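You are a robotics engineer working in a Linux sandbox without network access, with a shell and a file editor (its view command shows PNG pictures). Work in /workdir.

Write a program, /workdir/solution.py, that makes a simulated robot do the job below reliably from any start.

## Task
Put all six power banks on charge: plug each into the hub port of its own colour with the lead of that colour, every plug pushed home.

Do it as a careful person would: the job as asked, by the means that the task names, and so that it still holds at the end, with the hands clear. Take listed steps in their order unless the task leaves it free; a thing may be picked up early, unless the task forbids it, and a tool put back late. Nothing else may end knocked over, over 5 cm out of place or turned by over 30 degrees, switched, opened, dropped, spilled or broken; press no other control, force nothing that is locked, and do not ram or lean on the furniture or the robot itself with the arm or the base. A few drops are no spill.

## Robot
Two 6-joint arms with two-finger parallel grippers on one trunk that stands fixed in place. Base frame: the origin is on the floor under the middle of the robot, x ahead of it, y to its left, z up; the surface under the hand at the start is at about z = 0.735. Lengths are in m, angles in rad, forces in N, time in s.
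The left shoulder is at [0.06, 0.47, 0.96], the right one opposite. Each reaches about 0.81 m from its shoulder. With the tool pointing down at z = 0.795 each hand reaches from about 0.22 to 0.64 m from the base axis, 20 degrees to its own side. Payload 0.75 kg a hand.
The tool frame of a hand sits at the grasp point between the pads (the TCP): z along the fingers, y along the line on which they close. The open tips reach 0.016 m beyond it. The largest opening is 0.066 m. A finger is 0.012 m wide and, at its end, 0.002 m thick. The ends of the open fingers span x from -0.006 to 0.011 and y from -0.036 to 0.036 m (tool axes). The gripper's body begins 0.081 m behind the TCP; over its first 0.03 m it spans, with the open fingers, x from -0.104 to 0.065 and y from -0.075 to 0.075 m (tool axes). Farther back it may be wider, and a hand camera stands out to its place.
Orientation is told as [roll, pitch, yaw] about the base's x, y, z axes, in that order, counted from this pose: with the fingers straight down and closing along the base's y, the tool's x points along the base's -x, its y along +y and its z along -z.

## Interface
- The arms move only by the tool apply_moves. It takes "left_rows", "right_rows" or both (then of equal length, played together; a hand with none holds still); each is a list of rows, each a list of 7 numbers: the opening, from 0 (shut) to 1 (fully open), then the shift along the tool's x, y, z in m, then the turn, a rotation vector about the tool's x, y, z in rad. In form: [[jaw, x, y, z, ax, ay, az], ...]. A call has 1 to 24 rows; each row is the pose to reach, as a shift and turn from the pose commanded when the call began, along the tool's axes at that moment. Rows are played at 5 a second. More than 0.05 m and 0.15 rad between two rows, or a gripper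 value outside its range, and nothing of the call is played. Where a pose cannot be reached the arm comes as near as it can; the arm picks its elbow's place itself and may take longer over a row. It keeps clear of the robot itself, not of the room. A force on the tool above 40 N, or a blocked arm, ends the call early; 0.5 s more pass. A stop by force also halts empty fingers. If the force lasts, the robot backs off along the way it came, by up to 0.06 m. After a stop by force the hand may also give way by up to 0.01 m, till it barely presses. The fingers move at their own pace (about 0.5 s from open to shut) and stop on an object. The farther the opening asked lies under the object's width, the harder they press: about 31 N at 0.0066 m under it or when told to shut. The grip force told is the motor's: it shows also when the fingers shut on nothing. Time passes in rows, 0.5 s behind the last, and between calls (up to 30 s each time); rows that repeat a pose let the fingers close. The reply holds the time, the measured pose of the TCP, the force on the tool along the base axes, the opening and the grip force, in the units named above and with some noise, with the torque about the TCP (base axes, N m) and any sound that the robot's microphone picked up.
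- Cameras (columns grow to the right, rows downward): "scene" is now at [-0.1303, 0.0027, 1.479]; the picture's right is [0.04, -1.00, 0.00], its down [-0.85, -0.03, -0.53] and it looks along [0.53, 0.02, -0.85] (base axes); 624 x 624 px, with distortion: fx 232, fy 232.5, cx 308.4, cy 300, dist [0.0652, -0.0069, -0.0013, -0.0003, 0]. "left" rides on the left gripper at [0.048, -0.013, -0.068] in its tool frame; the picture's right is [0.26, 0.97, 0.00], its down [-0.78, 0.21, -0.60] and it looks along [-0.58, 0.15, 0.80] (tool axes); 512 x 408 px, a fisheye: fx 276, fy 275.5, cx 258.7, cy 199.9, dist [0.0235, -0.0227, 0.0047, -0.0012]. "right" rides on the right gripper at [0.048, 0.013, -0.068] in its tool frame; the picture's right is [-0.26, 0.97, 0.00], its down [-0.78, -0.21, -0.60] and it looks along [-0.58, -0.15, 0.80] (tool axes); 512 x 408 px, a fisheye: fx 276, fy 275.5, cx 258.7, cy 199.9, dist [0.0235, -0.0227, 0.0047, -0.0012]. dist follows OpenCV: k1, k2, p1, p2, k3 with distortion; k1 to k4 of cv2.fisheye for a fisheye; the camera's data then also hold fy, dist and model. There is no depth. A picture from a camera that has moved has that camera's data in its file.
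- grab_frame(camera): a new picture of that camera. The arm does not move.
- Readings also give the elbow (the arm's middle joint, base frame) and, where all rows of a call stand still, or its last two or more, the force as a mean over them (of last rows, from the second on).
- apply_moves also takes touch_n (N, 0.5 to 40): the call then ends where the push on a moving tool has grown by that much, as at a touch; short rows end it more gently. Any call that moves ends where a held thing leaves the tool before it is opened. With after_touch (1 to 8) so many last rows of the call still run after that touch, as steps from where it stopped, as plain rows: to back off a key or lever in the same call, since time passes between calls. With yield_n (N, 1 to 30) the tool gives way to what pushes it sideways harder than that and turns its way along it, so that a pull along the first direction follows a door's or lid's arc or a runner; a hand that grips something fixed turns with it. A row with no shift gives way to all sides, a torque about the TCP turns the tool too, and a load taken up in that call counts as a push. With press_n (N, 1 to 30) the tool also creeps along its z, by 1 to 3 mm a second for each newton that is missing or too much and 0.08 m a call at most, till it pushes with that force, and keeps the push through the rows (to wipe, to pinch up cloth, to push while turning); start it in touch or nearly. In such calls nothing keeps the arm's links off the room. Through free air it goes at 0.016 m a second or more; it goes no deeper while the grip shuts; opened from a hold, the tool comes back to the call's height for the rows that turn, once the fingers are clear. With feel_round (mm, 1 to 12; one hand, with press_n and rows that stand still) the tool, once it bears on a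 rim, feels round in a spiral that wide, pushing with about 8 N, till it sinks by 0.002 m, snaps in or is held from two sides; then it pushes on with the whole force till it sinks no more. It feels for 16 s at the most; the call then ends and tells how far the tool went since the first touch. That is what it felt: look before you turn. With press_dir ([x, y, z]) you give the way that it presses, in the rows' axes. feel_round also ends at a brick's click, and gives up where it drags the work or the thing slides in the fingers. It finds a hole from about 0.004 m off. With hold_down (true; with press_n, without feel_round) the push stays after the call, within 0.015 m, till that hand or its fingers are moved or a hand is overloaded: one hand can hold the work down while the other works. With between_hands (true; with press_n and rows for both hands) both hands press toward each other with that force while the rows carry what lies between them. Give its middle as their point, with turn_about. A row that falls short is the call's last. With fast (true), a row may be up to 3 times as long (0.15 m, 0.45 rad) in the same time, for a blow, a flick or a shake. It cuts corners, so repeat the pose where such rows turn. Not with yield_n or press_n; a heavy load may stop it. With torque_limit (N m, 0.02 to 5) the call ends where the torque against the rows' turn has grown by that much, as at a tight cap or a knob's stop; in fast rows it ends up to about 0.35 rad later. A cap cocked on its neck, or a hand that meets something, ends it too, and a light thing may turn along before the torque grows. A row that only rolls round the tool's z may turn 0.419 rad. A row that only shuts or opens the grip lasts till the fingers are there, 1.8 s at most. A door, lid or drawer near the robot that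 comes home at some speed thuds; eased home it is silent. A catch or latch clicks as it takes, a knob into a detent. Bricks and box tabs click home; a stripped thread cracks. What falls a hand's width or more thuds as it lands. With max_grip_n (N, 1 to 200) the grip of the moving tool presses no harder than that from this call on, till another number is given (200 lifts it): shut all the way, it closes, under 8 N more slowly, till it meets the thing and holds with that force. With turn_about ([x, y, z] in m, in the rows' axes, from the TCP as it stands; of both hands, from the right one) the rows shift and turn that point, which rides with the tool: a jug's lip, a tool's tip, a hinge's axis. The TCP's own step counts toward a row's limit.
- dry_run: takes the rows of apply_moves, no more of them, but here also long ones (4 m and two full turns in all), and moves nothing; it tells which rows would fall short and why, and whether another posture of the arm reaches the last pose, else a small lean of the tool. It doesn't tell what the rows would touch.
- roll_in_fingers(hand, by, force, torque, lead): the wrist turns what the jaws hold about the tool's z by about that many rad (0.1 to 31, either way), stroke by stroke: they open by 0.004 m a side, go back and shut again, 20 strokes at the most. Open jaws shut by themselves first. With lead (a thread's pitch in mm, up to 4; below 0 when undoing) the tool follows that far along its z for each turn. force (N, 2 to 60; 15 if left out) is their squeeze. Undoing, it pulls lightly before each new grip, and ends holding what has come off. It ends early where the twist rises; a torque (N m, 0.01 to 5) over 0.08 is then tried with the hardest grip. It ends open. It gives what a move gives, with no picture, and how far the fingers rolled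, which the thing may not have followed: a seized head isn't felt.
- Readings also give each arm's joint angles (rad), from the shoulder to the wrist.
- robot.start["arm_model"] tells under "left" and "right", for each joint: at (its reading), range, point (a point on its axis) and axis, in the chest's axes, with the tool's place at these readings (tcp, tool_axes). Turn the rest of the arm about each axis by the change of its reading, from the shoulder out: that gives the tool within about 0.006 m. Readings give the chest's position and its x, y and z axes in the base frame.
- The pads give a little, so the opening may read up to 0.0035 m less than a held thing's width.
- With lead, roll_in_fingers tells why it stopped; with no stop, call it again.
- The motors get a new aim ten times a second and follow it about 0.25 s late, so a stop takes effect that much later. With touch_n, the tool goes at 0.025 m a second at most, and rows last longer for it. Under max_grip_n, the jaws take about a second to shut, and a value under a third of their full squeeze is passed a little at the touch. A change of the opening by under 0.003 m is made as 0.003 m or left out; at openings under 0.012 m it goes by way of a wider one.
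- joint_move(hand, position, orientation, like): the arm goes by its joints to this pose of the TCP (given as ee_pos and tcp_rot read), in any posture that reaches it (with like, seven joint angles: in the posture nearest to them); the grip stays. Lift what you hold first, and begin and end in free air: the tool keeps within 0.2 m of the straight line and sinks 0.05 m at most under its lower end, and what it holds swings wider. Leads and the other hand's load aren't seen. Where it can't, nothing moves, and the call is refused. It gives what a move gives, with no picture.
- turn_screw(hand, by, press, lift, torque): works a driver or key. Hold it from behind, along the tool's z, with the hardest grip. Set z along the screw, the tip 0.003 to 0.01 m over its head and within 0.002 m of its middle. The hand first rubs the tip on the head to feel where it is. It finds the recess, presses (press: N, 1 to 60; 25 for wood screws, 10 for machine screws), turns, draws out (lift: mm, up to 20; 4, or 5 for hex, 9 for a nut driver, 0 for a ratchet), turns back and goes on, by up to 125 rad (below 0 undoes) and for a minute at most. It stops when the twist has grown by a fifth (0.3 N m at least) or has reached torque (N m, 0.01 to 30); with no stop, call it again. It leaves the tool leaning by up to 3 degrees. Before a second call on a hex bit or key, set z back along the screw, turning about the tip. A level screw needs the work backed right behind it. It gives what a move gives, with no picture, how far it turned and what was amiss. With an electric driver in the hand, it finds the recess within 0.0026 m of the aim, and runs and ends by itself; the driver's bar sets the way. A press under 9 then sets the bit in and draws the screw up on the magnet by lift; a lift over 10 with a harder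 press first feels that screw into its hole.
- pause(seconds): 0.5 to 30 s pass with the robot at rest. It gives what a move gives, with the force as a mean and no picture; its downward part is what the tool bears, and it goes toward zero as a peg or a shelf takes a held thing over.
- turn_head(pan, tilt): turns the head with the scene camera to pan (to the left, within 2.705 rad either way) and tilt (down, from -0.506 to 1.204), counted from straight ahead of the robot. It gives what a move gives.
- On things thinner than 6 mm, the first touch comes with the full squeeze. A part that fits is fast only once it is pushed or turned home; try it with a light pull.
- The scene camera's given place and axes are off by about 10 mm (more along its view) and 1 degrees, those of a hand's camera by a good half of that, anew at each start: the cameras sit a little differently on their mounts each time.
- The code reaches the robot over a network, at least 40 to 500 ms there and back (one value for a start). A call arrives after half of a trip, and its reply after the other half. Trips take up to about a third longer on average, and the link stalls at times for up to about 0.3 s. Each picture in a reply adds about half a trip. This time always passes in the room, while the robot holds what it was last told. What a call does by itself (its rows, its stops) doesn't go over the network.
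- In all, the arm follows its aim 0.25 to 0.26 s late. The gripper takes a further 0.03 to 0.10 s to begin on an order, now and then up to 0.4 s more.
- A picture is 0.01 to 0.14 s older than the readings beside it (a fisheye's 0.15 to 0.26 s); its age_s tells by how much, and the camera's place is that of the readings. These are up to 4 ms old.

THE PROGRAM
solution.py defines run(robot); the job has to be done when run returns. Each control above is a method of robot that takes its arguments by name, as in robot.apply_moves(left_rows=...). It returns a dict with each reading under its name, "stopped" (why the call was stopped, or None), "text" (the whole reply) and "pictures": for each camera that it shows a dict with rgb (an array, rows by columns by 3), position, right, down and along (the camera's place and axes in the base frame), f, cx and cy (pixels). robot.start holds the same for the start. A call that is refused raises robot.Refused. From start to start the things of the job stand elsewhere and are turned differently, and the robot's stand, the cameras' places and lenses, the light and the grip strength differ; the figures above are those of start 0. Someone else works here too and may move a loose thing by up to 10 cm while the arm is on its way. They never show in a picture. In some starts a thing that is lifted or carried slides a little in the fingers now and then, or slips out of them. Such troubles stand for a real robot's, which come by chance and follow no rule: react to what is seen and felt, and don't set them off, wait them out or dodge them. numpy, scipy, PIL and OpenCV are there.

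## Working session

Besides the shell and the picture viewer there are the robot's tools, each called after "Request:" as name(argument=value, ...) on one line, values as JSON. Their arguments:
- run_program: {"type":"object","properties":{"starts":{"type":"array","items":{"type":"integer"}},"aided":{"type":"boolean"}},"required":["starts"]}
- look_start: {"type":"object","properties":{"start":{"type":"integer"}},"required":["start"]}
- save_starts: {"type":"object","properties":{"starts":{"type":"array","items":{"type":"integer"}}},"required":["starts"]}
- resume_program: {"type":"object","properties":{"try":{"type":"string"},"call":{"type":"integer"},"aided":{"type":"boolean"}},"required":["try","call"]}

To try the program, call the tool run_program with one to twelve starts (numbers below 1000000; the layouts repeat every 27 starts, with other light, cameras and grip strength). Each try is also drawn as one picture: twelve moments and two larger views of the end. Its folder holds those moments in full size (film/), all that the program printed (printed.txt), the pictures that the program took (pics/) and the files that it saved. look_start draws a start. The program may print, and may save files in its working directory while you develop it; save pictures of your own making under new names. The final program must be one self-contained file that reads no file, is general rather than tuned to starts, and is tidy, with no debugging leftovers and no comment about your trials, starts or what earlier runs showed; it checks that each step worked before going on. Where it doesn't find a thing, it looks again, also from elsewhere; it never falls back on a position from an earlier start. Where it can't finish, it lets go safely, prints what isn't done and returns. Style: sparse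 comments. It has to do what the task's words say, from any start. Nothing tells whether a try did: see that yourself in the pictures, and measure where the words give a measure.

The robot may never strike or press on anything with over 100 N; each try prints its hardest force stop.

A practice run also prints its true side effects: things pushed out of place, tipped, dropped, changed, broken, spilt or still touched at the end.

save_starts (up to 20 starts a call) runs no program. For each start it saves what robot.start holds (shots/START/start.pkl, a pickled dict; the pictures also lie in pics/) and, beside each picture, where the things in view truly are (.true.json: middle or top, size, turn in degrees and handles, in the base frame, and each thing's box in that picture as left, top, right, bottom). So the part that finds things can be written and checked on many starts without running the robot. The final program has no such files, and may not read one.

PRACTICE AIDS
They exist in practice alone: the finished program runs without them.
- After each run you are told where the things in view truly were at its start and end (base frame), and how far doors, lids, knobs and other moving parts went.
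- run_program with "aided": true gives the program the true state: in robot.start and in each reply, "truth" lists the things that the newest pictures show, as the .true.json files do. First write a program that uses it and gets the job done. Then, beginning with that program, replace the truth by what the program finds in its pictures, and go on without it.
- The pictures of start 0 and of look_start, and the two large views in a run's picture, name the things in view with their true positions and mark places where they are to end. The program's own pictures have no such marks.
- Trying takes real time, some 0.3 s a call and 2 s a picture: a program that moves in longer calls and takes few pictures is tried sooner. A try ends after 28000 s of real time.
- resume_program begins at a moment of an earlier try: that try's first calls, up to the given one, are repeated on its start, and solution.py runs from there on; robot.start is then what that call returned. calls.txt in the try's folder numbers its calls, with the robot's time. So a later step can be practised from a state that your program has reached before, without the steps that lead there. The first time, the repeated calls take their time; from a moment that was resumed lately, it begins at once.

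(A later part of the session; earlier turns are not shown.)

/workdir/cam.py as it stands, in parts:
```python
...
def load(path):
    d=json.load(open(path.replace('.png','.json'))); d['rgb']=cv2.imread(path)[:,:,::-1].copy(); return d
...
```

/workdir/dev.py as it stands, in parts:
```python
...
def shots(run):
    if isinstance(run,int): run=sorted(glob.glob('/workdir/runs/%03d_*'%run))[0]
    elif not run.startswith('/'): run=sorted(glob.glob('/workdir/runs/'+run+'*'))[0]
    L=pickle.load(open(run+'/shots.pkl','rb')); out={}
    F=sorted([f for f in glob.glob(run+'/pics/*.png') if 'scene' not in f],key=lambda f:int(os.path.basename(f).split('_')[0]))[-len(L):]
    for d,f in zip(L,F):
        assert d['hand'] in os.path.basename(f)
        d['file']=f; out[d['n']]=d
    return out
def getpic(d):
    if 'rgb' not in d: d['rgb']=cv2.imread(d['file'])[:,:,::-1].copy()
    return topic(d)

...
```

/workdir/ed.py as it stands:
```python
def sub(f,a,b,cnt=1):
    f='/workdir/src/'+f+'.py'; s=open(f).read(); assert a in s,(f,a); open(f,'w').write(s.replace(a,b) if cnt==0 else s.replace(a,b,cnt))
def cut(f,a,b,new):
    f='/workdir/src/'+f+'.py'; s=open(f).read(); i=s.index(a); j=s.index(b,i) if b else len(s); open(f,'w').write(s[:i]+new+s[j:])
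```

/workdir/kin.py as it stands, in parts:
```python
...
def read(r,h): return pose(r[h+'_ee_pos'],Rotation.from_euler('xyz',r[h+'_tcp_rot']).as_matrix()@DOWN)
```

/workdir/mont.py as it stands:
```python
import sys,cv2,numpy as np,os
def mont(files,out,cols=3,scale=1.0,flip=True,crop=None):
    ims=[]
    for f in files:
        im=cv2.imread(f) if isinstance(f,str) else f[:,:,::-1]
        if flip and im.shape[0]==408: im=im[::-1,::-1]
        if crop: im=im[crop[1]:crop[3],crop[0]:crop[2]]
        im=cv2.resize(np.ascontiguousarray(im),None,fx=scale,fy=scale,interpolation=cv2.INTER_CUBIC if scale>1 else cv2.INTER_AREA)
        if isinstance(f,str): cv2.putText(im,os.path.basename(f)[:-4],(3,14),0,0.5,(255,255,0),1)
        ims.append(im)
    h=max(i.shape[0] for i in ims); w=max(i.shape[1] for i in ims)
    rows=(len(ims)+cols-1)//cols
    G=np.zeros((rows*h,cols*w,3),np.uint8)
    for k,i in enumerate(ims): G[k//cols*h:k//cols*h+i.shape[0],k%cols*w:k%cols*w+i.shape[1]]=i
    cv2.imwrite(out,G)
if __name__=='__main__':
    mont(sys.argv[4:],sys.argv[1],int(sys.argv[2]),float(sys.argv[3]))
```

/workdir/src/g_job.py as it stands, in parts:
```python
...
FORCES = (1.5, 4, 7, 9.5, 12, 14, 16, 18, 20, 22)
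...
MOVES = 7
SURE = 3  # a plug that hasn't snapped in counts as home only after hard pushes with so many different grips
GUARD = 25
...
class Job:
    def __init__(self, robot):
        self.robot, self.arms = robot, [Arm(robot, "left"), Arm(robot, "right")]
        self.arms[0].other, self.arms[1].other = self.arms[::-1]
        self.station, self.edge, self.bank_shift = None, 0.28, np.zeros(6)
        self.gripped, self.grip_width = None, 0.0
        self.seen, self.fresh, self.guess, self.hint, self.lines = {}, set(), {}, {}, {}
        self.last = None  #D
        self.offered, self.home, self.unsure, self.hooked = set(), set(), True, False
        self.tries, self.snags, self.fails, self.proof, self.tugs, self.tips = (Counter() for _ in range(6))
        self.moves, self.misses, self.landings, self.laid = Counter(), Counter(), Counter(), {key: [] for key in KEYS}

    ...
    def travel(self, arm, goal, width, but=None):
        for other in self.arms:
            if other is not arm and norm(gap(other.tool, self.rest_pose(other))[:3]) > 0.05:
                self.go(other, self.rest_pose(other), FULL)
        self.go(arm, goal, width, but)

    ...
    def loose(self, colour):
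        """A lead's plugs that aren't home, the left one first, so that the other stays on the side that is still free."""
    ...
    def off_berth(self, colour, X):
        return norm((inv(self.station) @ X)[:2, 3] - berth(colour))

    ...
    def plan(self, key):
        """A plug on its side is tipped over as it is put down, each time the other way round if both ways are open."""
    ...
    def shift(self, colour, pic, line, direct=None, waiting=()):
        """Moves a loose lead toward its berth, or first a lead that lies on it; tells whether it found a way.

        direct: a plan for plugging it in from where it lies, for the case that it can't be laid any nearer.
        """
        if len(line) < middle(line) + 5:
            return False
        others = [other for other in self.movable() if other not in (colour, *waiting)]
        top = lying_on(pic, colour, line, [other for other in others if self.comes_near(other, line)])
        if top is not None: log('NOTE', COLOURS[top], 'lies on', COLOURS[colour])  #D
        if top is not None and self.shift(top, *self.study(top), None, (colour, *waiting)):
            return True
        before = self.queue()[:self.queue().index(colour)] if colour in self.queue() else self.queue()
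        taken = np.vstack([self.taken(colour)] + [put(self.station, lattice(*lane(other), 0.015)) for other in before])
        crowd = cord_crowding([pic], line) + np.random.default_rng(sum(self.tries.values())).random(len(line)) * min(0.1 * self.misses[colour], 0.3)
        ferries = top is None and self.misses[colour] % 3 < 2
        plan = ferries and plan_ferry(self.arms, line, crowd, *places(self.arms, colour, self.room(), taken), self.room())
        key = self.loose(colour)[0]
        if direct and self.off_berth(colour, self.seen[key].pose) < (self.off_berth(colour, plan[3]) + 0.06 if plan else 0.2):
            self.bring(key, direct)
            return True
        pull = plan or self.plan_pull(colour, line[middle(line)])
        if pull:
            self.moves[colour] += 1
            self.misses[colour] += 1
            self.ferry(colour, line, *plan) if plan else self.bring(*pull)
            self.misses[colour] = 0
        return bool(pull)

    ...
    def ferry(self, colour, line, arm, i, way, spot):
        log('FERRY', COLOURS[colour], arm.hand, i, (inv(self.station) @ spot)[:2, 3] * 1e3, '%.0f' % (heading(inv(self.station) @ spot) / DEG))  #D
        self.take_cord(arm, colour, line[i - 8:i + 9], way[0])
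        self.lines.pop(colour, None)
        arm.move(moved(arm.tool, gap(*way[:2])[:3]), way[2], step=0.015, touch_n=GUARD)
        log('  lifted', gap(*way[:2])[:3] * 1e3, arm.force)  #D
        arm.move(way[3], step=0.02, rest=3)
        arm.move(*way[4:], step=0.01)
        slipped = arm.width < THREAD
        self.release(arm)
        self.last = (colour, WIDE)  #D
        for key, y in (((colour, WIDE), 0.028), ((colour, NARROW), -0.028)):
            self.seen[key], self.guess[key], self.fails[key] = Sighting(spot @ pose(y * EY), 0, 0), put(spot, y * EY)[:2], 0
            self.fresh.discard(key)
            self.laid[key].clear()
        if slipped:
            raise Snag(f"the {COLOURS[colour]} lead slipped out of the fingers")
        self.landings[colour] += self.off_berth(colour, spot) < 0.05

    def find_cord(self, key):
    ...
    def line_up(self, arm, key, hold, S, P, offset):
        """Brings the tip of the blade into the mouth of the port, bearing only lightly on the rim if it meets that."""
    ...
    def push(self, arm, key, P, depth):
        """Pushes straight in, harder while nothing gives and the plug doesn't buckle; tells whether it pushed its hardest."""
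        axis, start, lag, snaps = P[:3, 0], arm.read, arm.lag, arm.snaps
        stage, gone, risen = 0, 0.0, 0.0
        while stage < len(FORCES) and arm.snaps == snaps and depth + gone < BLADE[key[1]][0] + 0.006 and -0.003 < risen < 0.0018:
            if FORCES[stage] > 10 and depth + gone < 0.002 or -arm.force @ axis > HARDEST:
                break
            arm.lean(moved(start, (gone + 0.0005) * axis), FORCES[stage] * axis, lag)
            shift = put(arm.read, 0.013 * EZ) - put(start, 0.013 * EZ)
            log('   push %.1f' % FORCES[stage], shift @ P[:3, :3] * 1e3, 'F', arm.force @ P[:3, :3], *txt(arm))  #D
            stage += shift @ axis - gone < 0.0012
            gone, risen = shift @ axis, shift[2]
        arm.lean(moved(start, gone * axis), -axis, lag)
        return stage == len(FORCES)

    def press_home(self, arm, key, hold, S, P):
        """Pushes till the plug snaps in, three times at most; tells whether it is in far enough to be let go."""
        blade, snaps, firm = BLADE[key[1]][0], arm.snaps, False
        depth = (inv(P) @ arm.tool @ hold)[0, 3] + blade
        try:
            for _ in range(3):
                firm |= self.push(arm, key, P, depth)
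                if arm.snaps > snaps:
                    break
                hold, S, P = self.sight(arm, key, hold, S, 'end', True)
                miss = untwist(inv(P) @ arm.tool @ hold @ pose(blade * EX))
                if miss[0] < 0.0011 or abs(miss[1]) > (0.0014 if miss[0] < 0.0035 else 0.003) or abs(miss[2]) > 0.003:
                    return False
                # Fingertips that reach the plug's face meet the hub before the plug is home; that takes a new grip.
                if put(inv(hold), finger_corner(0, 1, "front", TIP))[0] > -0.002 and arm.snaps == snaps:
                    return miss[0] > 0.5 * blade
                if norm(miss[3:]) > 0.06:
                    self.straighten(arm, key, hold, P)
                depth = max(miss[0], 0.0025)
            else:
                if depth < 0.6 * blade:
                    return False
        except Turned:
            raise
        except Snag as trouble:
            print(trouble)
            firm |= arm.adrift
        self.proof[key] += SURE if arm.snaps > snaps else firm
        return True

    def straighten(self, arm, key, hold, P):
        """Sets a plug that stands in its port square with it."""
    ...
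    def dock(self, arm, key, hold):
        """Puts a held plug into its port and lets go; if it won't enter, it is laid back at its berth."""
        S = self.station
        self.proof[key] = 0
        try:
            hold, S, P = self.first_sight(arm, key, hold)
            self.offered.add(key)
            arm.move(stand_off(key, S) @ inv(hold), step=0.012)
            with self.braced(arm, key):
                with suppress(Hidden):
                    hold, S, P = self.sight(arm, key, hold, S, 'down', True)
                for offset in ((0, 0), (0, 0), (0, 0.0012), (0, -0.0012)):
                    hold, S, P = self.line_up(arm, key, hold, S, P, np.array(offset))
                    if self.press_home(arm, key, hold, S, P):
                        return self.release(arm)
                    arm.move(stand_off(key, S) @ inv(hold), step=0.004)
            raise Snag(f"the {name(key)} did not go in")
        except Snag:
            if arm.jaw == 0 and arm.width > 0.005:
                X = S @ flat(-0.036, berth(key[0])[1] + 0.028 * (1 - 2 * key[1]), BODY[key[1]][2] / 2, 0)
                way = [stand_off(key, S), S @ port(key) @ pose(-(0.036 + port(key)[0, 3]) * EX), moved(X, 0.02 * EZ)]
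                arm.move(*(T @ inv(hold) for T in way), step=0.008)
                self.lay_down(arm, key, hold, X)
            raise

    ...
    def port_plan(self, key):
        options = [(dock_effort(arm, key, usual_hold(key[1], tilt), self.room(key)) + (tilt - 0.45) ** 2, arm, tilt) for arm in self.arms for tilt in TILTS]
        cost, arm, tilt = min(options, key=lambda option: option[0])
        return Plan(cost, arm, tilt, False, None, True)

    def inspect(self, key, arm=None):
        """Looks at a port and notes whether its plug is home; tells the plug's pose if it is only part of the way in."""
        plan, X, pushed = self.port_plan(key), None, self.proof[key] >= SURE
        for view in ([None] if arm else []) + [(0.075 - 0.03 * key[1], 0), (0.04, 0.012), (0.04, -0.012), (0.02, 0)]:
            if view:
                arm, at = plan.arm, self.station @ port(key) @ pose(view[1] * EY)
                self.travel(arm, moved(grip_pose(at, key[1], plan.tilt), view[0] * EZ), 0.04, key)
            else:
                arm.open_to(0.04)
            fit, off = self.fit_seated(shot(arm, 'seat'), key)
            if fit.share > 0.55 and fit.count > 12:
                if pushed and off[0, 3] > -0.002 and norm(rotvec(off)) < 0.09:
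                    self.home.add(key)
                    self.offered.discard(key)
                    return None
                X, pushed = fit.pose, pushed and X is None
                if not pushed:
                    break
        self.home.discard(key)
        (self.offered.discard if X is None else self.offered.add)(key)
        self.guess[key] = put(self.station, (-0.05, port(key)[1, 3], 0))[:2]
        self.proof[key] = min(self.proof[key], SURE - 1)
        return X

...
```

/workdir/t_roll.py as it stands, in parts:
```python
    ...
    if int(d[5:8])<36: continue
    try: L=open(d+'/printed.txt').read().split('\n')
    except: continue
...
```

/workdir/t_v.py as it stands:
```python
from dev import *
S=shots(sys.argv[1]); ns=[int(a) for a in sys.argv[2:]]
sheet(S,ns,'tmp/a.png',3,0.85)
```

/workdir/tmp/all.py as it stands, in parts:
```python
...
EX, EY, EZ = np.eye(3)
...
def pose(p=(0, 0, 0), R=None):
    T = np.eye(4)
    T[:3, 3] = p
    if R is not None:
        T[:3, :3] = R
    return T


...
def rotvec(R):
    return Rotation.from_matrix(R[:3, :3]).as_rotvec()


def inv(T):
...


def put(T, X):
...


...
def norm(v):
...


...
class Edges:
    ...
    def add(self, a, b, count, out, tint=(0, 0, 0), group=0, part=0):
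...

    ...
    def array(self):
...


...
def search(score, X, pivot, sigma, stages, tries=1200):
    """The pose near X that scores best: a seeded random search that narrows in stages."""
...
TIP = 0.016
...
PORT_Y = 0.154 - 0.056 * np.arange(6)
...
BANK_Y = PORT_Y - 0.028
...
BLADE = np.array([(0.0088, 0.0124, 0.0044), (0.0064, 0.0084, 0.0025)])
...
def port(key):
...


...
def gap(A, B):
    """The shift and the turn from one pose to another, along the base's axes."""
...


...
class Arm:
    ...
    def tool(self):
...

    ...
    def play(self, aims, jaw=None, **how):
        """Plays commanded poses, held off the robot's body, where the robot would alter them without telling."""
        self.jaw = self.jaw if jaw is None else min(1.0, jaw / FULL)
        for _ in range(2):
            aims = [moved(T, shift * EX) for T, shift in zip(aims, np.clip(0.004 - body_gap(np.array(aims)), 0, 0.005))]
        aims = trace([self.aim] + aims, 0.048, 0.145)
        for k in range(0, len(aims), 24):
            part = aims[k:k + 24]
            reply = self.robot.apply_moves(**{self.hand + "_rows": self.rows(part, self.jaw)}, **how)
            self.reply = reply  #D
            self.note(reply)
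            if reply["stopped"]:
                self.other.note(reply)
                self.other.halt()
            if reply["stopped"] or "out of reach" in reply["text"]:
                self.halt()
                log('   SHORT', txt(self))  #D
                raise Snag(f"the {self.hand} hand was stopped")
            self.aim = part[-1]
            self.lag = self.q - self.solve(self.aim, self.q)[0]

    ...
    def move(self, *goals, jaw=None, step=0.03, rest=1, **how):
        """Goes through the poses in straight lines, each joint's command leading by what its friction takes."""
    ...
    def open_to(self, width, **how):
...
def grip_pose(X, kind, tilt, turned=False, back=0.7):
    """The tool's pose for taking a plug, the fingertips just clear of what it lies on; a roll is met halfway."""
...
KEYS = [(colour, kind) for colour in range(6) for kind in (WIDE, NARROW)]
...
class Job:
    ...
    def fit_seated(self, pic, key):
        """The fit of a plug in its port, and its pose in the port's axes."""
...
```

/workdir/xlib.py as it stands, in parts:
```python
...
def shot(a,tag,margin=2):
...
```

```bash
cd /workdir; grep -n "def sheet" -A22 dev.py; sed -n 1,98p src/c_station.py; sed -n 60,150p src/c_tplug.py
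```

```text
28:def sheet(S,ns,out,cols=3,scale=0.8,crop=None,over=None):
29-    ims=[]
30-    for n in ns:
31-        d=S[n]; p=getpic(d); im=d['rgb'].copy()
32-        if over: im=over(d,p,im)
33-        im=np.ascontiguousarray(im[::-1,::-1])
34-        if crop: im=im[crop[1]:crop[3],crop[0]:crop[2]]
35-        im=cv2.resize(np.ascontiguousarray(im),None,fx=scale,fy=scale,interpolation=cv2.INTER_CUBIC if scale>1 else cv2.INTER_AREA)
36-        cv2.putText(im,'%d %s'%(n,d['tag']),(3,14),0,0.5,(0,255,255),1); ims.append(im)
37-    mont(ims,out,cols,1.0,flip=False)


# ---------------------------------------------------------------- the station
# Its frame: on the table under the middle of the hub's front, x into the hub, y to the left.

PORT_Y = 0.154 - 0.056 * np.arange(6)
PORT_Z = 0.028
BANK_Y = PORT_Y - 0.028
BANK_X, BANK_Z, BANK_TOP = 0.0504, 0.074, 0.0864


def station_from_afar(pic):
    """The station's pose to about a centimetre, from the row of coloured banks and patches."""
    cell = 0.003
    xs, ys = np.arange(0.1, 1.0, cell), np.arange(-0.6, 0.6, cell)
    maps = pic.maps[:WHITE]
    layers = []
    for z, spots in ((BANK_TOP, [(x, y, k) for k in range(WHITE) for x in (0.055, 0.075, 0.1, 0.125, 0.14) for y in BANK_Y[k:k + 1]]),
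                     (PORT_Z, [(0, PORT_Y[k] + d, k) for k in range(WHITE) for d in (-0.011, 0.011)])):
        layers.append(([cv2.GaussianBlur(pic.from_above(m, xs, ys, TABLE + z)[0], (0, 0), 1.2) for m in maps], spots))
    pad, best = 75, (0, None)
    for yaw in np.arange(-40, 40.1, 1.5) * DEG:
        score = np.zeros((WHITE, len(xs) - 2 * pad, len(ys) - 2 * pad), np.float32)
        for images, spots in layers:
            for x, y, k in spots:
                i, j = np.rint(rot((0, 0, yaw))[:2, :2] @ (x, y) / cell).astype(int) + pad
                score[k] += images[k][i:i + score.shape[1], j:j + score.shape[2]] / 7
        total = np.sqrt(score).mean(0)
        i, j = np.unravel_index(total.argmax(), total.shape)
        if total[i, j] > best[0]:
            best = (total[i, j], flat(xs[i + pad], ys[j + pad], TABLE, yaw))
    return best


def bank_offset(pic, station, colour):
    """The sideways shift from where a bank's top is expected to where a picture shows it."""
    top = lattice((0.065, BANK_Y[colour] - 0.011, BANK_TOP), (0.11, BANK_Y[colour] + 0.011, BANK_TOP), 0.002)
    shifts = np.outer(np.linspace(-0.03, 0.03, 61), station[:3, 1])
    uv = pic.pixels(put(station, top) + shifts[:, None])
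    shown = np.where(pic.sees(uv), pic.lookup(pic.maps[colour], uv), 0.4).mean(1)
    return shifts[(shown - 3 * np.linalg.norm(shifts, axis=1)).argmax()]


TINTS = np.array([[1, -0.55, -0.55], [0.4, 0.5, -1.1], [-0.7, 1.1, -0.4], [-0.6, -0.3, 1], [1, -1, 0.2], [0.2, 0.3, 0.5]])


def port_edges():
    E = Edges()
    for k in range(6):
        for centre, half, counts, cut, sign, group, part in (
                ((0, PORT_Y[k], PORT_Z), (0.017, 0.0137), (9, 7), 0.003, 1, 1, 0),
                ((-0.0003, PORT_Y[k], PORT_Z), (0.0073, 0.0034), (5, 2), 0.001, -1, 2 + k, 0),
                ((BANK_X, BANK_Y[k], BANK_Z), (0.0053, 0.0025), (4, 2), 0.0008, -1, 8 + k, 1 + k)):
            for out, along, a, b, count in ((EZ, EY, half[1], half[0], counts[0]), (EY, EZ, half[0], half[1], counts[1])):
                for side in (1, -1):
                    mid = centre + side * a * out
                    E.add(mid - (b - cut) * along, mid + (b - cut) * along, count, side * out, sign * TINTS[k], group, part)
    return E.array()


PORT_EDGES = port_edges()


def station_edges(M, shifts, filled):
    """The edges of the patches, of the ports that aren't filled, of the banks and of the hub's front corners."""
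    eye, banks, hub = inv(M)[:3, 3], Edges(), Edges()
    ray = PORT_EDGES[:, :3] - eye
    ports = PORT_EDGES[(ray[:, 0] > 0.25 * np.linalg.norm(ray, axis=1)) & ~np.isin(PORT_EDGES[:, 12], [2 + 6 * kind + k for k, kind in filled])]
    for k in np.flatnonzero(abs(BANK_Y - eye[1]) < 0.13):
        banks.add_box(eye, (BANK_X, BANK_Y[k] - 0.0115, 0.05), (0.146, BANK_Y[k] + 0.0115, BANK_TOP), 0.0033, 0.007, TINTS[k], 14, 1 + k)
    hub.add_box(eye, (0, -0.185, 0), (0.16, 0.185, 0.05), 0.0025, 0.005, (-0.33, -0.33, -0.33), 15)
    banks, hub = banks.array(), hub.array()
    E = np.vstack([ports, banks[(banks[:, 2] > 0.081) | (banks[:, 2] > 0.072) & (banks[:, 0] < 0.06)],
                   hub[(hub[:, 0] < 0.035) & (abs(hub[:, 4]) < 0.1) & (hub[:, 2] > 0.003)]])
    E[:, 1] += np.r_[0, shifts][E[:, 13].astype(int)]
    return E


def station_search(pic, S, pivot, sigma, filled=()):
    """The station's pose in a hand camera's picture, roughly, from its colours and those of the plugs in it."""
    spots, colour, sign = [], [], []
    for k in range(6):
        on = [(0, PORT_Y[k] + y, PORT_Z + z) for y, z in ((-0.012, 0.009), (0.012, 0.009), (-0.012, -0.009), (0.012, -0.009))]
        on += [(BANK_X, BANK_Y[k] + y, BANK_Z + 0.007) for y in (-0.007, 0.007)] + [(x, BANK_Y[k], BANK_TOP) for x in (0.06, 0.138)]
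        off = [(0, PORT_Y[k] + y, PORT_Z + z) for y, z in ((-0.023, 0), (0.023, 0), (0, 0.02))]
        off += [(BANK_X - 0.003, BANK_Y[k], BANK_Z - 0.018)]
        on += [put(port(key), (x, 0, 0.002)) for key in filled if key[0] == k for x in (-0.006, -0.02)]
        spots, colour, sign = spots + on + off, colour + [k] * len(on + off), sign + [1] * len(on) + [-0.5] * len(off)
    spots, colour, sign = np.array(spots), np.array(colour), np.array(sign)
    maps = {k: np.array([cv2.GaussianBlur(m, (0, 0), k) ** (0.5 if k > 3 else 1) for m in pic.maps]) for k in (9, 5, 2)}

    def score(T, k):
        uv = pic.project(put_all(inv(pic.cam) @ T, spots))
        u, v = np.clip(np.rint(uv[..., 0]).astype(int), 0, pic.w - 1), np.clip(np.rint(uv[..., 1]).astype(int), 0, pic.h - 1)
        value = np.where(pic.sees(uv), maps[k][colour, v, u], 0.3)
        return (value * (sign if k < 9 else sign > 0)).sum(1) / 48

    return search(score, S, pivot, sigma, (9, 9, 5, 5, 5, 2, 2, 2))
def righted(X):
    """A plug's frame, rolled so that z comes out of the side that lies uppermost."""
    return X @ pose(R=rot(-np.pi / 2 * round(np.arctan2(X[2, 1], X[2, 2]) / np.pi * 2 if on_side(X) else 2 * (X[2, 2] < 0)) * EX))


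def girth(X, kind):
    return BODY[kind][1 + on_side(X)]


def plug_probes(kind, colour, M, gap):
    """Points that must show the plug's colour (+1) and points that must not (-1), with weights."""
    E = plug_edges(kind, colour, M)
    rim = E[E[:, 12] != 2]
    core = [(-t * BODY[kind][0], 0, 0) for t in (0.3, 0.5, 0.7)] + [(-BODY[kind][0] - t * BOOT[0], 0, 0) for t in (0.3, 0.6, 0.9, 1.2)]
    on, off = np.r_[rim[:, :3] - gap * rim[:, 6:9], np.repeat(core, 3, 0)], rim[:, :3] + gap * rim[:, 6:9]
    return np.r_[on, off], np.r_[np.full(len(on), 1 / len(on)), np.full(len(off), -1 / len(off))]


def colour_score(pic, image, P, weights):
    uv = pic.pixels(P)
    shade = cv2.remap(image, uv[..., 0].astype(np.float32), uv[..., 1].astype(np.float32), cv2.INTER_LINEAR)
    return np.where(pic.sees(uv), shade, 0.5 - 0.15 * np.sign(weights)) @ weights


def nudged(pic, key, X):
    """A plug's pose, shifted along the table to where its colour fits it best."""
    P, weights = plug_probes(key[1], key[0], inv(pic.cam) @ X, 0.001)
    grid = np.array([(a, b, 0) for a, b in product(np.linspace(-0.008, 0.008, 17), repeat=2)])
    scores = colour_score(pic, pic.maps[key[0]], put(X, P) + grid[:, None], weights) - 5 * np.linalg.norm(grid, axis=1)
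    return moved(X, grid[scores.argmax()])


def thick_spots(pic, colour, centre, radius):
    """Places on the table where the colour lies thicker than a cord."""
    cell = 0.001
    xs, ys = (np.arange(c - radius, c + radius, cell) for c in centre[:2])
    top, seen = pic.from_above(pic.maps[colour], xs, ys, TABLE + 0.005)
    top = top * seen
    fill = cv2.GaussianBlur(cv2.blur(top, (11, 11)), (0, 0), 3)
    broad = cv2.dilate(cv2.blur(top, (35, 35)), np.ones((25, 25))) > 0.9
    spots = []
    for i, j in sorted(np.argwhere((fill > 0.45) & ~broad & (fill == cv2.dilate(fill, np.ones((15, 15))))), key=lambda p: -fill[p[0], p[1]]):
        spot = np.array([xs[i], ys[j]])
        if all(norm(spot - other) > 0.012 for other in spots):
            spots.append(spot)
    return spots[:5]


def plug_guess(pic, colour, kind, spot):
    """The score and the pose on the table that best explain the colour near a spot."""
    def tried(x, y, yaw, span, edgewise):
        X = lying(x, y, yaw, kind, edgewise)
        P, weights = plug_probes(kind, colour, inv(pic.cam) @ X, 0.0013)
        grid = np.array([(a, b, 0) for a in np.linspace(-span, span, 7) for b in np.linspace(-span, span, 7)])
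        scores = colour_score(pic, pic.maps[colour], put(X, P) + grid[:, None], weights) - 0.13 * edgewise
        k = scores.argmax()
        return scores[k], x + grid[k, 0], y + grid[k, 1], yaw, edgewise

    def best(edgewise):
        rough = sorted((tried(*spot, yaw, 0.0048, edgewise) for yaw in np.arange(0, 360, 15) * DEG), reverse=True)
        return max(tried(x, y, yaw + d * DEG, 0.0018, edgewise) for _, x, y, yaw, _ in rough[:3] for d in (-5, 0, 5))

    level = best(False)
    score, x, y, yaw, edgewise = level if level[0] > 0.85 else max(level, best(True))
    return score, lying(x, y, yaw, kind, edgewise)


def fit_plug(pic, key, X, sigma, starts=(), seated=False):
    """The best fit from each of the starts, and from a little nearer and farther along the line of sight."""
    colour, kind = key
    views = [(pic, pic.cam, lambda M: plug_edges(kind, colour, M, colour == WHITE, not seated))]
    pivot = X if seated else X @ pose(-0.6 * BODY[kind][0] * EX)
    fit = lambda start: Fit(views, X, pivot, np.array(sigma), (5, 3, 2, 1.5), start=start, groups=3, grow=0.25)
    best = max(map(fit, starts or [X]), key=lambda fit: fit.merit)
    ray = best.pose[:3, 3] - pic.cam[:3, 3]
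    others = [fit(pose(t * ray) @ best.pose) for t in (-0.04, 0.04)] if best.share < 0.9 else []
    return max([best] + others, key=lambda fit: fit.merit)


def refind_plug(pic, key, X):
    """The fit of a plug on the table near the pose X; its cord may hold it rolled."""
    colour, kind = key
    guesses = [X] + [plug_guess(pic, colour, kind, at)[1] for at in thick_spots(pic, colour, put(X, -0.012 * EX), 0.035)]
    guesses = [lying(*put(G, -BODY[kind][0] / 2 * EX)[:2], heading(G), kind) for G in guesses if abs(wrap(heading(G) - heading(X))) < 0.3]
    merit = lambda fit: fit.merit
    level = max((fit_plug(pic, key, G, (0.004, 0.004, 0.006, 0.05, 0.07, 0.08), [G @ pose(-t * EX) for t in (0, 0.004, 0.008)]) for G in guesses), key=merit)
    if level.share > 0.85:
        return level
    rolls = [twist((x, 0, 0.003, roll, 0, 0)) for x in (0, -0.004) for roll in (-1.1, -0.7, -0.35, 0.35, 0.7, 1.1, 1.57)]
    rolled = max((fit_plug(pic, key, G, (0.004, 0.004, 0.006, 0.7, 0.12, 0.1), [G @ roll for roll in rolls]) for G in guesses), key=merit)
    return rolled if rolled.merit > level.merit + 6 else level
```

```bash
cd /workdir; python3 t_v.py 048_start127 702 704 706 825 827 864
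```

```text
(no output)
```

View /workdir/tmp/a.png

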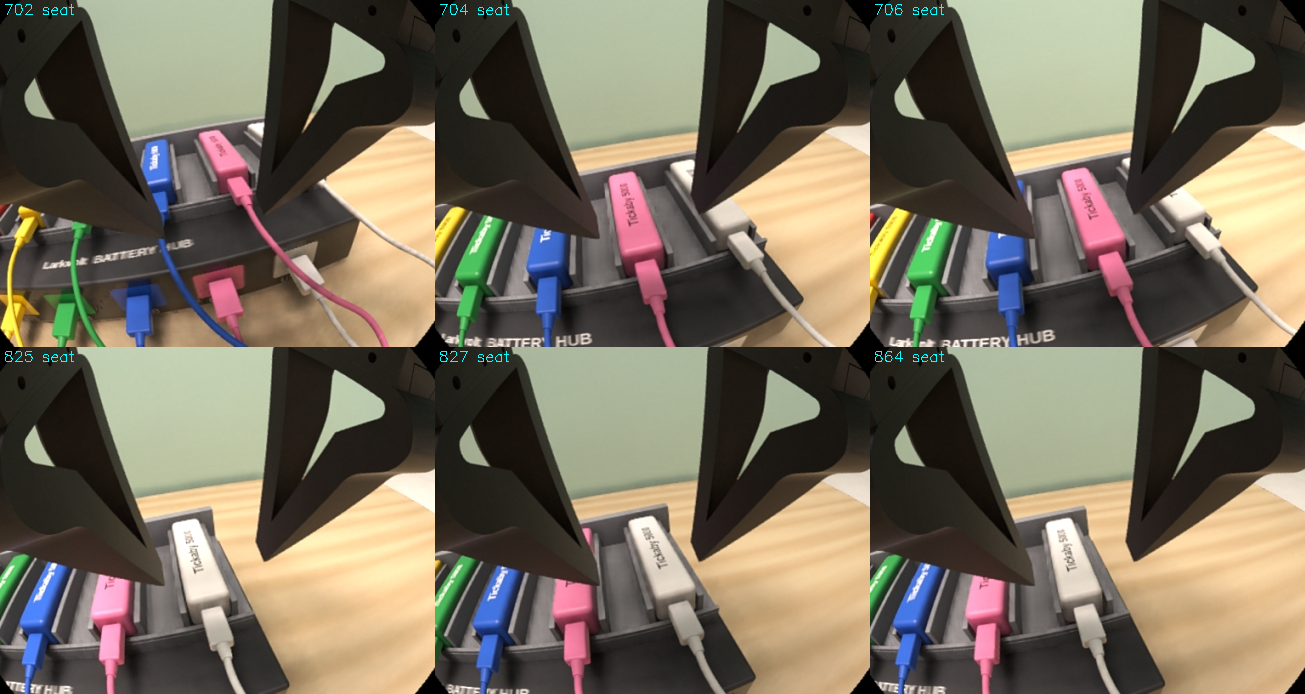

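```bash
cd /workdir; cat dev.py | head -27; cat > t_seat.py <<'E'
from dev import *
import re
out=[]
for r in sum((sorted(glob.glob('/workdir/runs/'+a+'*')) for a in sys.argv[1:]),[]):
    S=shots(r); T=open(r+'/printed.txt').read()
    m=re.search(r'CHECKED \d+ (\d+)',T)
    if not m: continue
    end=int(m[1]); last=max(int(x) for x in re.findall(r'(?:HOME|STEP) \w+ \w+ plug (\d+)',T[:m.start()]))
    class R: start=None
    j=Job.__new__(Job); j.edge=0.2; j.offered=set(); j.bank_shift=np.zeros(6)
    b=[np.array(re.sub(r'[\[\]]',' ',l[l.rindex('['):]).split(),float)*1e-3 for l in T.split('\n') if re.match(r'\[\d+\]station',l)][:2]
    j.bank_shift=sum(b)
    for n,d in S.items():
        if not(last<n<=end) or d['tag']!='seat': continue
        loc=put(inv(d['S']),put(d['tool'],TIP*EZ)); wide=loc[0]<0
        c=int(np.argmin(abs((PORT_Y if wide else BANK_Y)-loc[1])))
        j.station=d['S']; j.home=set(KEYS); p=getpic(d)
        try: fit,off=j.fit_seated(p,(c,1))
        except Snag: continue
        out.append((os.path.basename(r),n,wide,c,fit.share,fit.count,off[0,3]*1e3,norm(rotvec(off)))); del d['rgb']
pickle.dump(out,open('tmp/seat_%s.pkl'%sys.argv[1],'wb'))
E
(python3 t_seat.py 047 >/dev/null & python3 t_seat.py 048 >/dev/null; wait); python3 - <<'E'
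from dev import *
R=pickle.load(open('tmp/seat_047.pkl','rb'))+pickle.load(open('tmp/seat_048.pkl','rb'))
for wide in (0,1):
  for c in range(6):
    A=np.array([r[4:] for r in R if r[2]==wide and r[3]==c]); ok=(A[:,0]>0.55)&(A[:,1]>12)
    print(wide,c,len(A),ok.sum(),np.sort(A[ok,2]), '%.2f'%A[ok,3].max())
E
```

```text
import glob,pickle,json,sys,os
src=''.join(open(f).read() for f in sorted(glob.glob('/workdir/src/*.py')))
open('/workdir/tmp/all.py','w').write(src)
exec(compile(src,'/workdir/tmp/all.py','exec'))
def loadpic(path):
    d=json.load(open(path.replace('.png','.json'))); d['rgb']=cv2.imread(path)[:,:,::-1].copy(); return Picture(d)
from mont import mont
np.set_printoptions(suppress=True,linewidth=200,precision=3)
def topic(d):
    p=Picture(dict(rgb=d['rgb'],f=d['lens'][0][0],fy=d['lens'][0][1],cx=d['lens'][1][0],cy=d['lens'][1][1],dist=d['lens'][2],model='fisheye',position=d['cam'][:3,3],right=d['cam'][:3,0],down=d['cam'][:3,1],along=d['cam'][:3,2]))
    if d.get('mount') is not None: p.hidden=finger_shadow(p,d['mount'],d['width'],2)
    return p
def log(*a): print(*a)
def show(T): return '%s %s'%(T[:3,3]*1e3,rotvec(T)/DEG)
def shots(run):
    if isinstance(run,int): run=sorted(glob.glob('/workdir/runs/%03d_*'%run))[0]
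    elif not run.startswith('/'): run=sorted(glob.glob('/workdir/runs/'+run+'*'))[0]
    L=pickle.load(open(run+'/shots.pkl','rb')); out={}
    F=sorted([f for f in glob.glob(run+'/pics/*.png') if 'scene' not in f],key=lambda f:int(os.path.basename(f).split('_')[0]))[-len(L):]
    for d,f in zip(L,F):
        assert d['hand'] in os.path.basename(f)
        d['file']=f; out[d['n']]=d
    return out
def getpic(d):
    if 'rgb' not in d: d['rgb']=cv2.imread(d['file'])[:,:,::-1].copy()
    return topic(d)

0 0 20 20 [-1.397 -1.371 -1.278 -1.078 -0.961 -0.612 -0.556 -0.52  -0.513 -0.361 -0.295 -0.135 -0.118 -0.075 -0.067 -0.055  0.011  0.041  0.126  0.612] 0.05
0 1 20 20 [-0.313 -0.291 -0.199 -0.137 -0.097  0.021  0.133  0.191  0.227  0.342  0.364  0.37   0.429  0.485  0.51   0.539  0.642  0.816  0.817  0.876] 0.03
0 2 20 20 [-1.402 -0.979 -0.459 -0.408 -0.395 -0.244 -0.216 -0.19  -0.062 -0.036 -0.019  0.008  0.132  0.157  0.181  0.192  0.205  0.257  0.496  0.764] 0.03
0 3 21 21 [-2.222 -1.835 -1.537 -1.062 -1.012 -0.871 -0.79  -0.709 -0.62  -0.501 -0.412 -0.325 -0.195 -0.19  -0.167 -0.132  0.141  0.235  0.254  0.354  0.39 ] 0.03
0 4 21 21 [-2.652 -2.541 -1.819 -1.653 -1.503 -1.414 -1.364 -1.276 -1.101 -0.425 -0.379 -0.343 -0.241 -0.176 -0.074 -0.019  0.038  0.041  0.137  0.215  0.263] 0.03
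0 5 21 21 [-1.361 -1.183 -0.898 -0.873 -0.672 -0.61  -0.591 -0.548 -0.532 -0.511 -0.494 -0.479 -0.464 -0.436 -0.394 -0.37  -0.32  -0.28  -0.232 -0.089  0.457] 0.10
1 0 20 11 [-0.935 -0.789 -0.771 -0.608 -0.545 -0.528 -0.292 -0.12   0.032  0.153  0.341] 0.05
1 1 20 18 [-1.006 -0.882 -0.584 -0.498 -0.442 -0.331 -0.313 -0.294 -0.277 -0.179 -0.167 -0.116 -0.075 -0.004  0.01   0.054  0.623  0.777] 0.06
1 2 20 17 [-1.418 -1.255 -1.175 -0.692 -0.555 -0.539 -0.519 -0.444 -0.408 -0.402 -0.38  -0.289 -0.268 -0.209  0.002  0.011  0.036] 0.04
1 3 20 20 [-1.744 -1.651 -0.779 -0.691 -0.586 -0.392 -0.359 -0.34  -0.222 -0.195 -0.195 -0.195 -0.06  -0.039 -0.03  -0.027  0.153  0.188  0.201  0.756] 0.03
1 4 20 20 [-1.643 -1.539 -1.492 -1.317 -1.142 -1.04  -0.811 -0.48  -0.303 -0.198 -0.042  0.023  0.051  0.297  0.416  0.474  0.478  0.549  0.569  1.036] 0.03
1 5 20 20 [-0.411 -0.408 -0.188 -0.177 -0.006  0.09   0.146  0.17   0.185  0.24   0.332  0.355  0.439  0.452  0.459  0.504  0.571  0.656  0.687  0.765] 0.02
```

```bash
cd /workdir; for s in 120 128 133; do echo == $s; grep -B7 -A3 "in the way" runs/048_start$s/printed.txt | cut -c1-170; done; grep -c "in the way" runs/04[0-7]*/printed.txt | grep -v ":0"
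```

```text
== 120
   saw wide white plug 0.74 [ 387.1 -181.1] -20
   saw narrow white plug 0.51 [ 236.3 -187. ] -95
  line blue 56 True
PLAN wide blue plug cost 0.00 left 0.45 False dock from [-62.3 -72.    4. ] [ 0.   0.  -9.8]
[440] mid 0.97 75 [412.4   2.3 735.7] [  1.8   1.4 -12.3]
[442]NOTE sidestep 0.109 0.041 [0. 0. 0.]
 near 0.85 60 [412.2   2.9 736.8] [  1.5   1.5 -12.1] 0.7
something is in the way of the left hand; trying again
[448]   saw wide blue plug 0.94 [412.4   5.4] -10
   saw narrow blue plug 0.97 [402.3 -51.9] -15
   saw narrow white plug 0.59 [ 381.1 -178.5] -20
== 128
   saw narrow blue plug 0.91 [396.4 -50.7] -5
   saw narrow white plug 0.26 [ 238.5 -231.9] -50
  line blue 56 True
PLAN wide blue plug cost 0.00 left 0.45 False dock from [-40.1 -74.1   4. ] [0. 0. 6.]
[400] mid 0.97 75 [409.6   1.2 737.8] [ 0.3  0.2 -2.2]
[402]NOTE sidestep 0.115 0.035 [0. 0. 0.]
 near 0.84 63 [408.    1.8 739. ] [ 0.1  0.7 -2.4] 0.7
something is in the way of the left hand; trying again
[408]   saw wide blue plug 0.90 [405.7   3.4] 0
   saw narrow blue plug 0.97 [396.6 -50.3] -5
   saw narrow white plug 0.36 [ 333.5 -223.9] -35
== 133
STEP wide green plug 289
[292]   saw wide green plug 0.91 [409.3 -53.1] -10
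   saw narrow green plug 0.97 [403.9 -91. ] -15
  line green 56 True
PLAN wide green plug cost 0.08 left 0.55 False dock from [-27.9 -24.3   4. ] [ 0.   0.  -1.7]
[294] mid 0.89 68 [409.3 -53.2 736.4] [  0.7   0.7 -13.6]
[296] near 0.87 61 [407.7 -53.6 738.6] [  0.7   0.9 -13.7] 0.7
something is in the way of the left hand; trying again
[303]   saw wide green plug 0.98 [409.3 -51.6] -15
   saw narrow green plug 0.97 [403.  -90.7] -15
  line green 56 True
runs/041_start95/printed.txt:2
runs/046_start105/printed.txt:2
runs/046_start137/printed.txt:1
```

```bash
cd /workdir; python3 summ.py 048_start123 -q | cut -c1-260;  python3 summ.py 048_start136 -q | cut -c1-260 | tail -12; python3 summ.py 048_start130 -q | cut -c1-260 | tail -5
```

```text
== 048_start123
 !! [24] EDGE [254. 252.]
 L54T  L52T  !! [47] NOTE yellow is in the lane of red
 L56T [49] FERRY yellow right 28 [-65 -52] -0 -7,-2 0.86 width 2.1 STEP yW
 L54T [81] FERRY red left 27 [-65 94] -17 -5,-7 0.95 width 2.1 STEP rW
 L52T [268] FERRY green left 26 [-50 -33] -0 -5,-9 0.95 width 2.3 STEP gW
 L56T [297] gW c0.00 r 0.45: m.97 n.75 o.73 SLID al3 push<18.0,3.4>* seat(50,0.85,0.6) HOME gW
[345] gN c0.00 r 0.45: m.98 n.74 o.64 SLID al4 push<14.0,8.2>* seat(42,0.84,0.6) HOME gN
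 L54T  !! [380] NOTE white is in the lane of blue
 L56T [382] FERRY white right 28 [ -65 -426] -0 0,-2 0.82 width 2.5 STEP wW
 L55T  !! [415] NOTE pink lies on blue
 L54T  !! [417] NOTE white lies on pink
 L56T [419] FERRY white right 28 [ 85 -291] -0 -3,7 0.92 width 1.4 STEP wW
 L53T  !! [446] NOTE pink lies on blue
 L55T [448] FERRY pink right 29 [ -95 -235] -17 -3,6 0.98 width 2.1 STEP pW
 L55T  !! [473] NOTE pink is in the lane of blue
 L55T [475] FERRY pink right 27 [ -95 -235] -17 -1,7 0.94 width 1.8 STEP pW
 L54T  !! [501] NOTE pink is in the lane of blue
 L56T [503] FERRY pink right 28 [ -95 -235] -17 -2,7 0.96 width 2.1 STEP pW
 L54T  !! [525] NOTE pink is in the lane of blue
 L56T [527] FERRY pink right 28 [ -95 -235] -17 -1,7 0.97 width 2.1 STEP pW
 L55T [553] FERRY blue right 27 [ -65 -104] -17 -3,7 0.97 width 1.6 STEP bW
 L55T [580] bW c0.03 r 0.45: m1 !! [584] NOTE sidestep 0.110 0.040 [0. 0. 0.]
 n.76 o.72 al4 push<16.0,11.7>* seat(49,0.83,0.5) HOME bW
 L56T [740] FERRY white right 28 [ -50 -216] -0 -3,7 0.90 width 1.6 STEP wW
 L55T [764] wW c0.44 r 0.25: m.93 !! [768] NOTE sidestep 0.114 0.036 [0. 0. 0. 0. 0.]
 n.69 o.65 al3 push<12.0,8.3>* seat(54,0.75,-0.5) HOME wW
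[806] wN c0.10 r 0.35: m.90 n.84 o.73 SLID al2 push<9.5,1.1> al2 push<18.0,6.9>* seat(46,0.79,0.7) HOME wN
 seat(65,1.00,-0.2) seat(47,0.94,-0.9) seat(53,0.98,-0.) seat(49,0.98,0.3) seat(42,0.89,-0.4) seat(50,1.00,0.1) seat(64,1.00,0.1) seat(50,1.00,-0.9) seat(52,1.00,-0.1) seat(48,0.96,0.) seat(33,0.73,-0.9) seat(42,0.74,0.5) CHECKED 12 880
RESULT 12 home; tries 23 missing
 L56T [287] yW c0.00 l 0.45: m1 !! [292] NOTE sidestep 0.102 0.048 [0.]
 n.81 o.90 al3 push<16.0,10.5>* seat(62,1.00,0.3) HOME yW
 L54T [376] FERRY green left 27 [-50 -48] -0 -2,-9 0.98 width 1.8 STEP gW
[439] gN c0.25 r 0.55: m1 n.83 o.85 SLID al3 push<16.0,8.6>* seat(42,0.88,0.7) HOME gN
 L54T [474] FERRY blue right 27 [ -50 -104] -0 1,-2 0.84 width 2.2 STEP bW
[536] bN c0.00 r 0.45: m1 n.87 o.79 SLID al2 push<16.0,8.2>* seat(50,1.00,-0.2) HOME bN
 L54T [569] FERRY pink right 27 [ -50 -160] -0 0,5 0.85 width 1.8 STEP pW
 L55T [682] wW c0.17 r 0.45: m.89 n.86 o.79 SLID al5 push<12.0,7.7>* seat(58,0.88,-0.6) HOME wW
[726] wN c0.00 r 0.45: m.90 n.82 o.88 SLID SLID al2 push<18.0,10.4> !! [762] the narrow white plug has turned in the fingers
 seat(57,1.00,-0.3) seat(48,0.94,-0.3)[782] wN c0.00 r 0.45: m.92 n.87 o.67 SLID al5 push<14.0,6.3>* seat(40,0.78,0.5) HOME wN
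 seat(65,1.00,-0.2) seat(51,1.00,-0.1) seat(64,1.00,0.1) seat(50,1.00,0.4) seat(53,1.00,-0.1) seat(47,0.94,0.2) seat(60,1.00,-0.) seat(51,1.00,-2.2) seat(41,0.80,-1.8) seat(63,1.00,-0.3) seat(51,1.00,-0.2) seat(57,0.95,-0.4) seat(45,0.87,-0.4) CHECKED 12 852
RESULT 12 home; tries 21 missing
 L56T [593] wW c0.87 r 0.12: m.95 n.59 o.69 SLID al3 push<9.5,0.3> al3 push<12.0,8.7>* seat(57,0.89,-1.1) HOME wW
[647] wN c0.07 r 0.35: m.79 n.59 o.58 SLID SLID SLID SLID al9 !! [685] could not line up the narrow white plug
 seat(52,0.95,-0.) seat(47,0.94,-0.1)[704] wN c0.25 r 0.35: m.83 n.61 o.51 al2 push<14.0,7.2>* seat(32,0.60,0.4) HOME wN
 seat(64,1.00,-0.4) seat(43,0.88,0.6) seat(62,1.00,0.1) seat(49,0.96,0.4) seat(48,0.98,-0.1) seat(48,0.92,0.3) seat(50,1.00,-0.9) seat(49,0.98,0.4) seat(54,0.96,-0.1) seat(50,0.96,-0.4) seat(55,0.87,-0.4) seat(42,0.81,-1.4) seat(42,0.74,-0.1) CHECKED 12 765
RESULT 12 home; tries 19 missing
```

```bash
cd /workdir; python3 - <<'E'
from dev import *
for r,lo,hi in (('048_start120',439,445),('048_start128',399,405),('048_start133',293,300)):
    P=pickle.load(open('runs/%s/plays.pkl'%r,'rb')); print(r)
    for p in P:
        if lo<=p['n']<=hi: print(p['n'],p['hand'],'read',p['read'][:3,3]*1e3,'aim-read',(p['aim']-p['read'])[:3,3]*1e3,'lag',p['lag']*1e3,'F',p['force'])
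E
```

```text
048_start120
439 left read [371.8  14.2 799.1] aim-read [-3.375  1.876 -7.588] lag [ -0.484  -5.791 -15.112  -5.841  17.153  -3.045] F [ 1.5 -1.   4.7]
441 left read [388.4  13.8 757.5] aim-read [-1.209 -0.538  1.292] lag [ 0.142  6.855 -8.242 -6.304  8.969  1.197] F [-2.8  5.6  0.8]
443 left read [386.5  17.3 754.5] aim-read [-1.749 -3.879 12.051] lag [ -3.119  30.46  -16.702  -5.753  13.685  -4.19 ] F [  7.5 -12.8  -7.1]
444 left read [373.6  22.  783.6] aim-read [-3.689 -2.464 12.079] lag [ -3.705  32.401 -15.708 -17.101   4.803   8.464] F [  7.2 -11.2  -7.1]
445 left read [373.6  25.2 900.7] aim-read [-1.631 -4.417 15.668] lag [ -3.009  26.829   5.518 -11.667   1.451   8.42 ] F [ 1.4 -1.4 -6.5]
048_start128
399 left read [365.5   1.9 796.7] aim-read [-2.256  2.492 -5.38 ] lag [  1.651   0.429 -17.81   -7.158  15.567   1.313] F [-0.2 -0.8  3.6]
401 left read [386.4   9.6 758.5] aim-read [-2.264 -3.695  3.902] lag [-4.65   8.859 -2.442 -5.592  5.854 -3.071] F [ 2.4 -3.9 -0.5]
403 left read [382.6  13.6 754.3] aim-read [-1.639 -5.237 13.928] lag [ -3.881  33.315 -14.75   -6.753  12.204  -2.758] F [  6.9 -13.6  -7.6]
404 left read [369.3  16.3 784.6] aim-read [-3.208 -3.832 12.706] lag [ -6.252  30.678 -12.198  -6.804   4.102   2.117] F [  6.  -12.2  -6.5]
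405 left read [367.6  17.  900.6] aim-read [-0.484 -4.005 16.225] lag [ -0.176  23.82   14.122 -14.218  -6.583   8.987] F [ 0.5 -1.5 -5.7]
048_start133
293 left read [369.  -43.4 800.3] aim-read [-4.678  2.353 -6.233] lag [ -4.572   2.192 -25.565   4.113  16.588  -9.834] F [ 0.8 -0.4  3.7]
295 left read [382.6 -47.  764.7] aim-read [-2.747  1.787 -3.241] lag [ -1.369   4.163 -19.502   2.236  14.45   -7.061] F [-2.   2.9  3.6]
297 left read [381.8 -45.3 763.2] aim-read [-3.997  0.747  6.124] lag [ -3.867  27.951 -35.449   3.978  18.012  -8.686] F [ 3.9 -8.8 -3.9]
298 left read [378.9 -40.1 756.3] aim-read [-2.224 -2.769 12.613] lag [ -4.125  32.08  -21.904   2.281  11.802  -6.299] F [  6.8 -15.9  -7.4]
299 left read [360.9 -33.1 783.7] aim-read [-2.624 -2.222 12.493] lag [ -2.957  31.08  -16.058  -8.565   6.42   -1.231] F [  5.5 -13.3  -7.4]
300 left read [359.6 -28.6 898.6] aim-read [-0.97  -3.482 16.415] lag [-2.616 23.795  9.674 -6.097 -4.526  6.277] F [ 0.1 -0.5 -5.2]
```

```bash
cd /workdir; python3 - <<'E'
from ed import *
sub('d_arm','''        for _ in range(2):
            self.move(goal, **how)
            miss = norm(self.tool[:3, 3] - goal[:3, 3])
            if miss > blocked:
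''','''        for last in (False, True):
            self.move(goal, **how)
            miss = norm(self.tool[:3, 3] - goal[:3, 3])
            if miss > blocked * (1 if last or self.force[2] > 4 else 1.6):
''')
sub('g_job','''tells whether it pushed its hardest."""''','''tells the force that it stood."""''')
sub('g_job','''        return stage == len(FORCES)
''','''        return (0, *FORCES)[stage]
''')
sub('g_job','''        blade, snaps, firm = BLADE[key[1]][0], arm.snaps, False
''','''        blade, snaps, hardest = BLADE[key[1]][0], arm.snaps, 0
''')
sub('g_job','''                firm |= self.push(arm, key, P, depth)
''','''                hardest = max(hardest, self.push(arm, key, P, depth))
''')
sub('g_job','''            else:
                if depth < 0.6 * blade:
                    return False
        except Turned:
            raise
        except Snag as trouble:
            print(trouble)
            firm |= arm.adrift
        self.proof[key] += SURE if arm.snaps > snaps else firm
        return True
''','''            else:
                return depth > 0.6 * blade
        except Turned:
            raise
        except Snag as trouble:
            print(trouble)
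            hardest = FORCES[-1] if arm.adrift else hardest
        finally:
            self.proof[key] += SURE if arm.snaps > snaps else (hardest / FORCES[-1]) ** 3
        return True
''')
sub('g_job','''        S = self.station
        self.proof[key] = 0
        try:
''','''        S = self.station
        try:
''')
sub('g_job','''                    hold, S, P = self.line_up(arm, key, hold, S, P, np.array(offset))
''','''                    self.proof[key] = 0
                    hold, S, P = self.line_up(arm, key, hold, S, P, np.array(offset))
''')
sub('g_job','''only after hard pushes with so many different grips''','''only after hard pushes with at least so many grips''')
cut('g_job','''        plan, X, pushed = self.port_plan(key)''','''        self.home.discard(key)
''','''        plan, X, looks = self.port_plan(key), None, 3 * (self.proof[key] >= SURE)
        views = [(0, 0, 0.075 - 0.03 * key[1]), (-0.045 * key[1], 0.008, 0.06 - 0.015 * key[1]), (0, 0.012, 0.04), (0, -0.012, 0.04), (0, 0, 0.02)]
        for view in [None] * bool(arm) + views:
            if view:
                arm, at = plan.arm, self.station @ port(key) @ pose(view)
                self.travel(arm, grip_pose(at, key[1], plan.tilt), 0.04, key)
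            else:
                arm.open_to(0.04)
            fit, off = self.fit_seated(shot(arm, 'seat'), key)
            if fit.share > 0.55 and fit.count > 12:
                if looks and off[0, 3] > -0.002 and norm(rotvec(off)) < 0.09:
                    self.home.add(key)
                    self.offered.discard(key)
                    return None
                X, looks = fit.pose, looks - 1
                if looks < 1:
                    break
''')
sub('g_job','''        key = self.loose(colour)[0]
        if direct and self.off_berth(''','''        if plan and before and colour in self.spots and norm(gap(plan[3], self.spots[colour])[:3]) < 0.02:
            return False
        key = self.loose(colour)[0]
        if direct and self.off_berth(''')
sub('g_job','''        self.landings[colour] += self.off_berth(colour, spot) < 0.05
''','''        self.spots[colour] = spot
        self.landings[colour] += self.off_berth(colour, spot) < 0.05
''')
sub('g_job','''self.hint, self.lines = {}, set(), {}, {}, {}''','''self.hint, self.lines, self.spots = {}, set(), {}, {}, {}, {}''')
E
grep -n "proof" src/g_job.py; python3 build.py xlib.py; python3 lint.py
```

```text
51:        self.tries, self.snags, self.fails, self.proof, self.tugs, self.tips = (Counter() for _ in range(6))
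722:            self.proof[key] += SURE if arm.snaps > snaps else (hardest / FORCES[-1]) ** 3
776:                    self.proof[key] = 0
812:        plan, X, looks = self.port_plan(key), None, 3 * (self.proof[key] >= SURE)
832:        self.proof[key] = min(self.proof[key], SURE - 1)
887:            doubt = self.fails[mate(key)] if key in self.home else key in self.proof and key not in self.seen
undefined {}
unused ['SCENE', 'run']
set only []
no attr []
```

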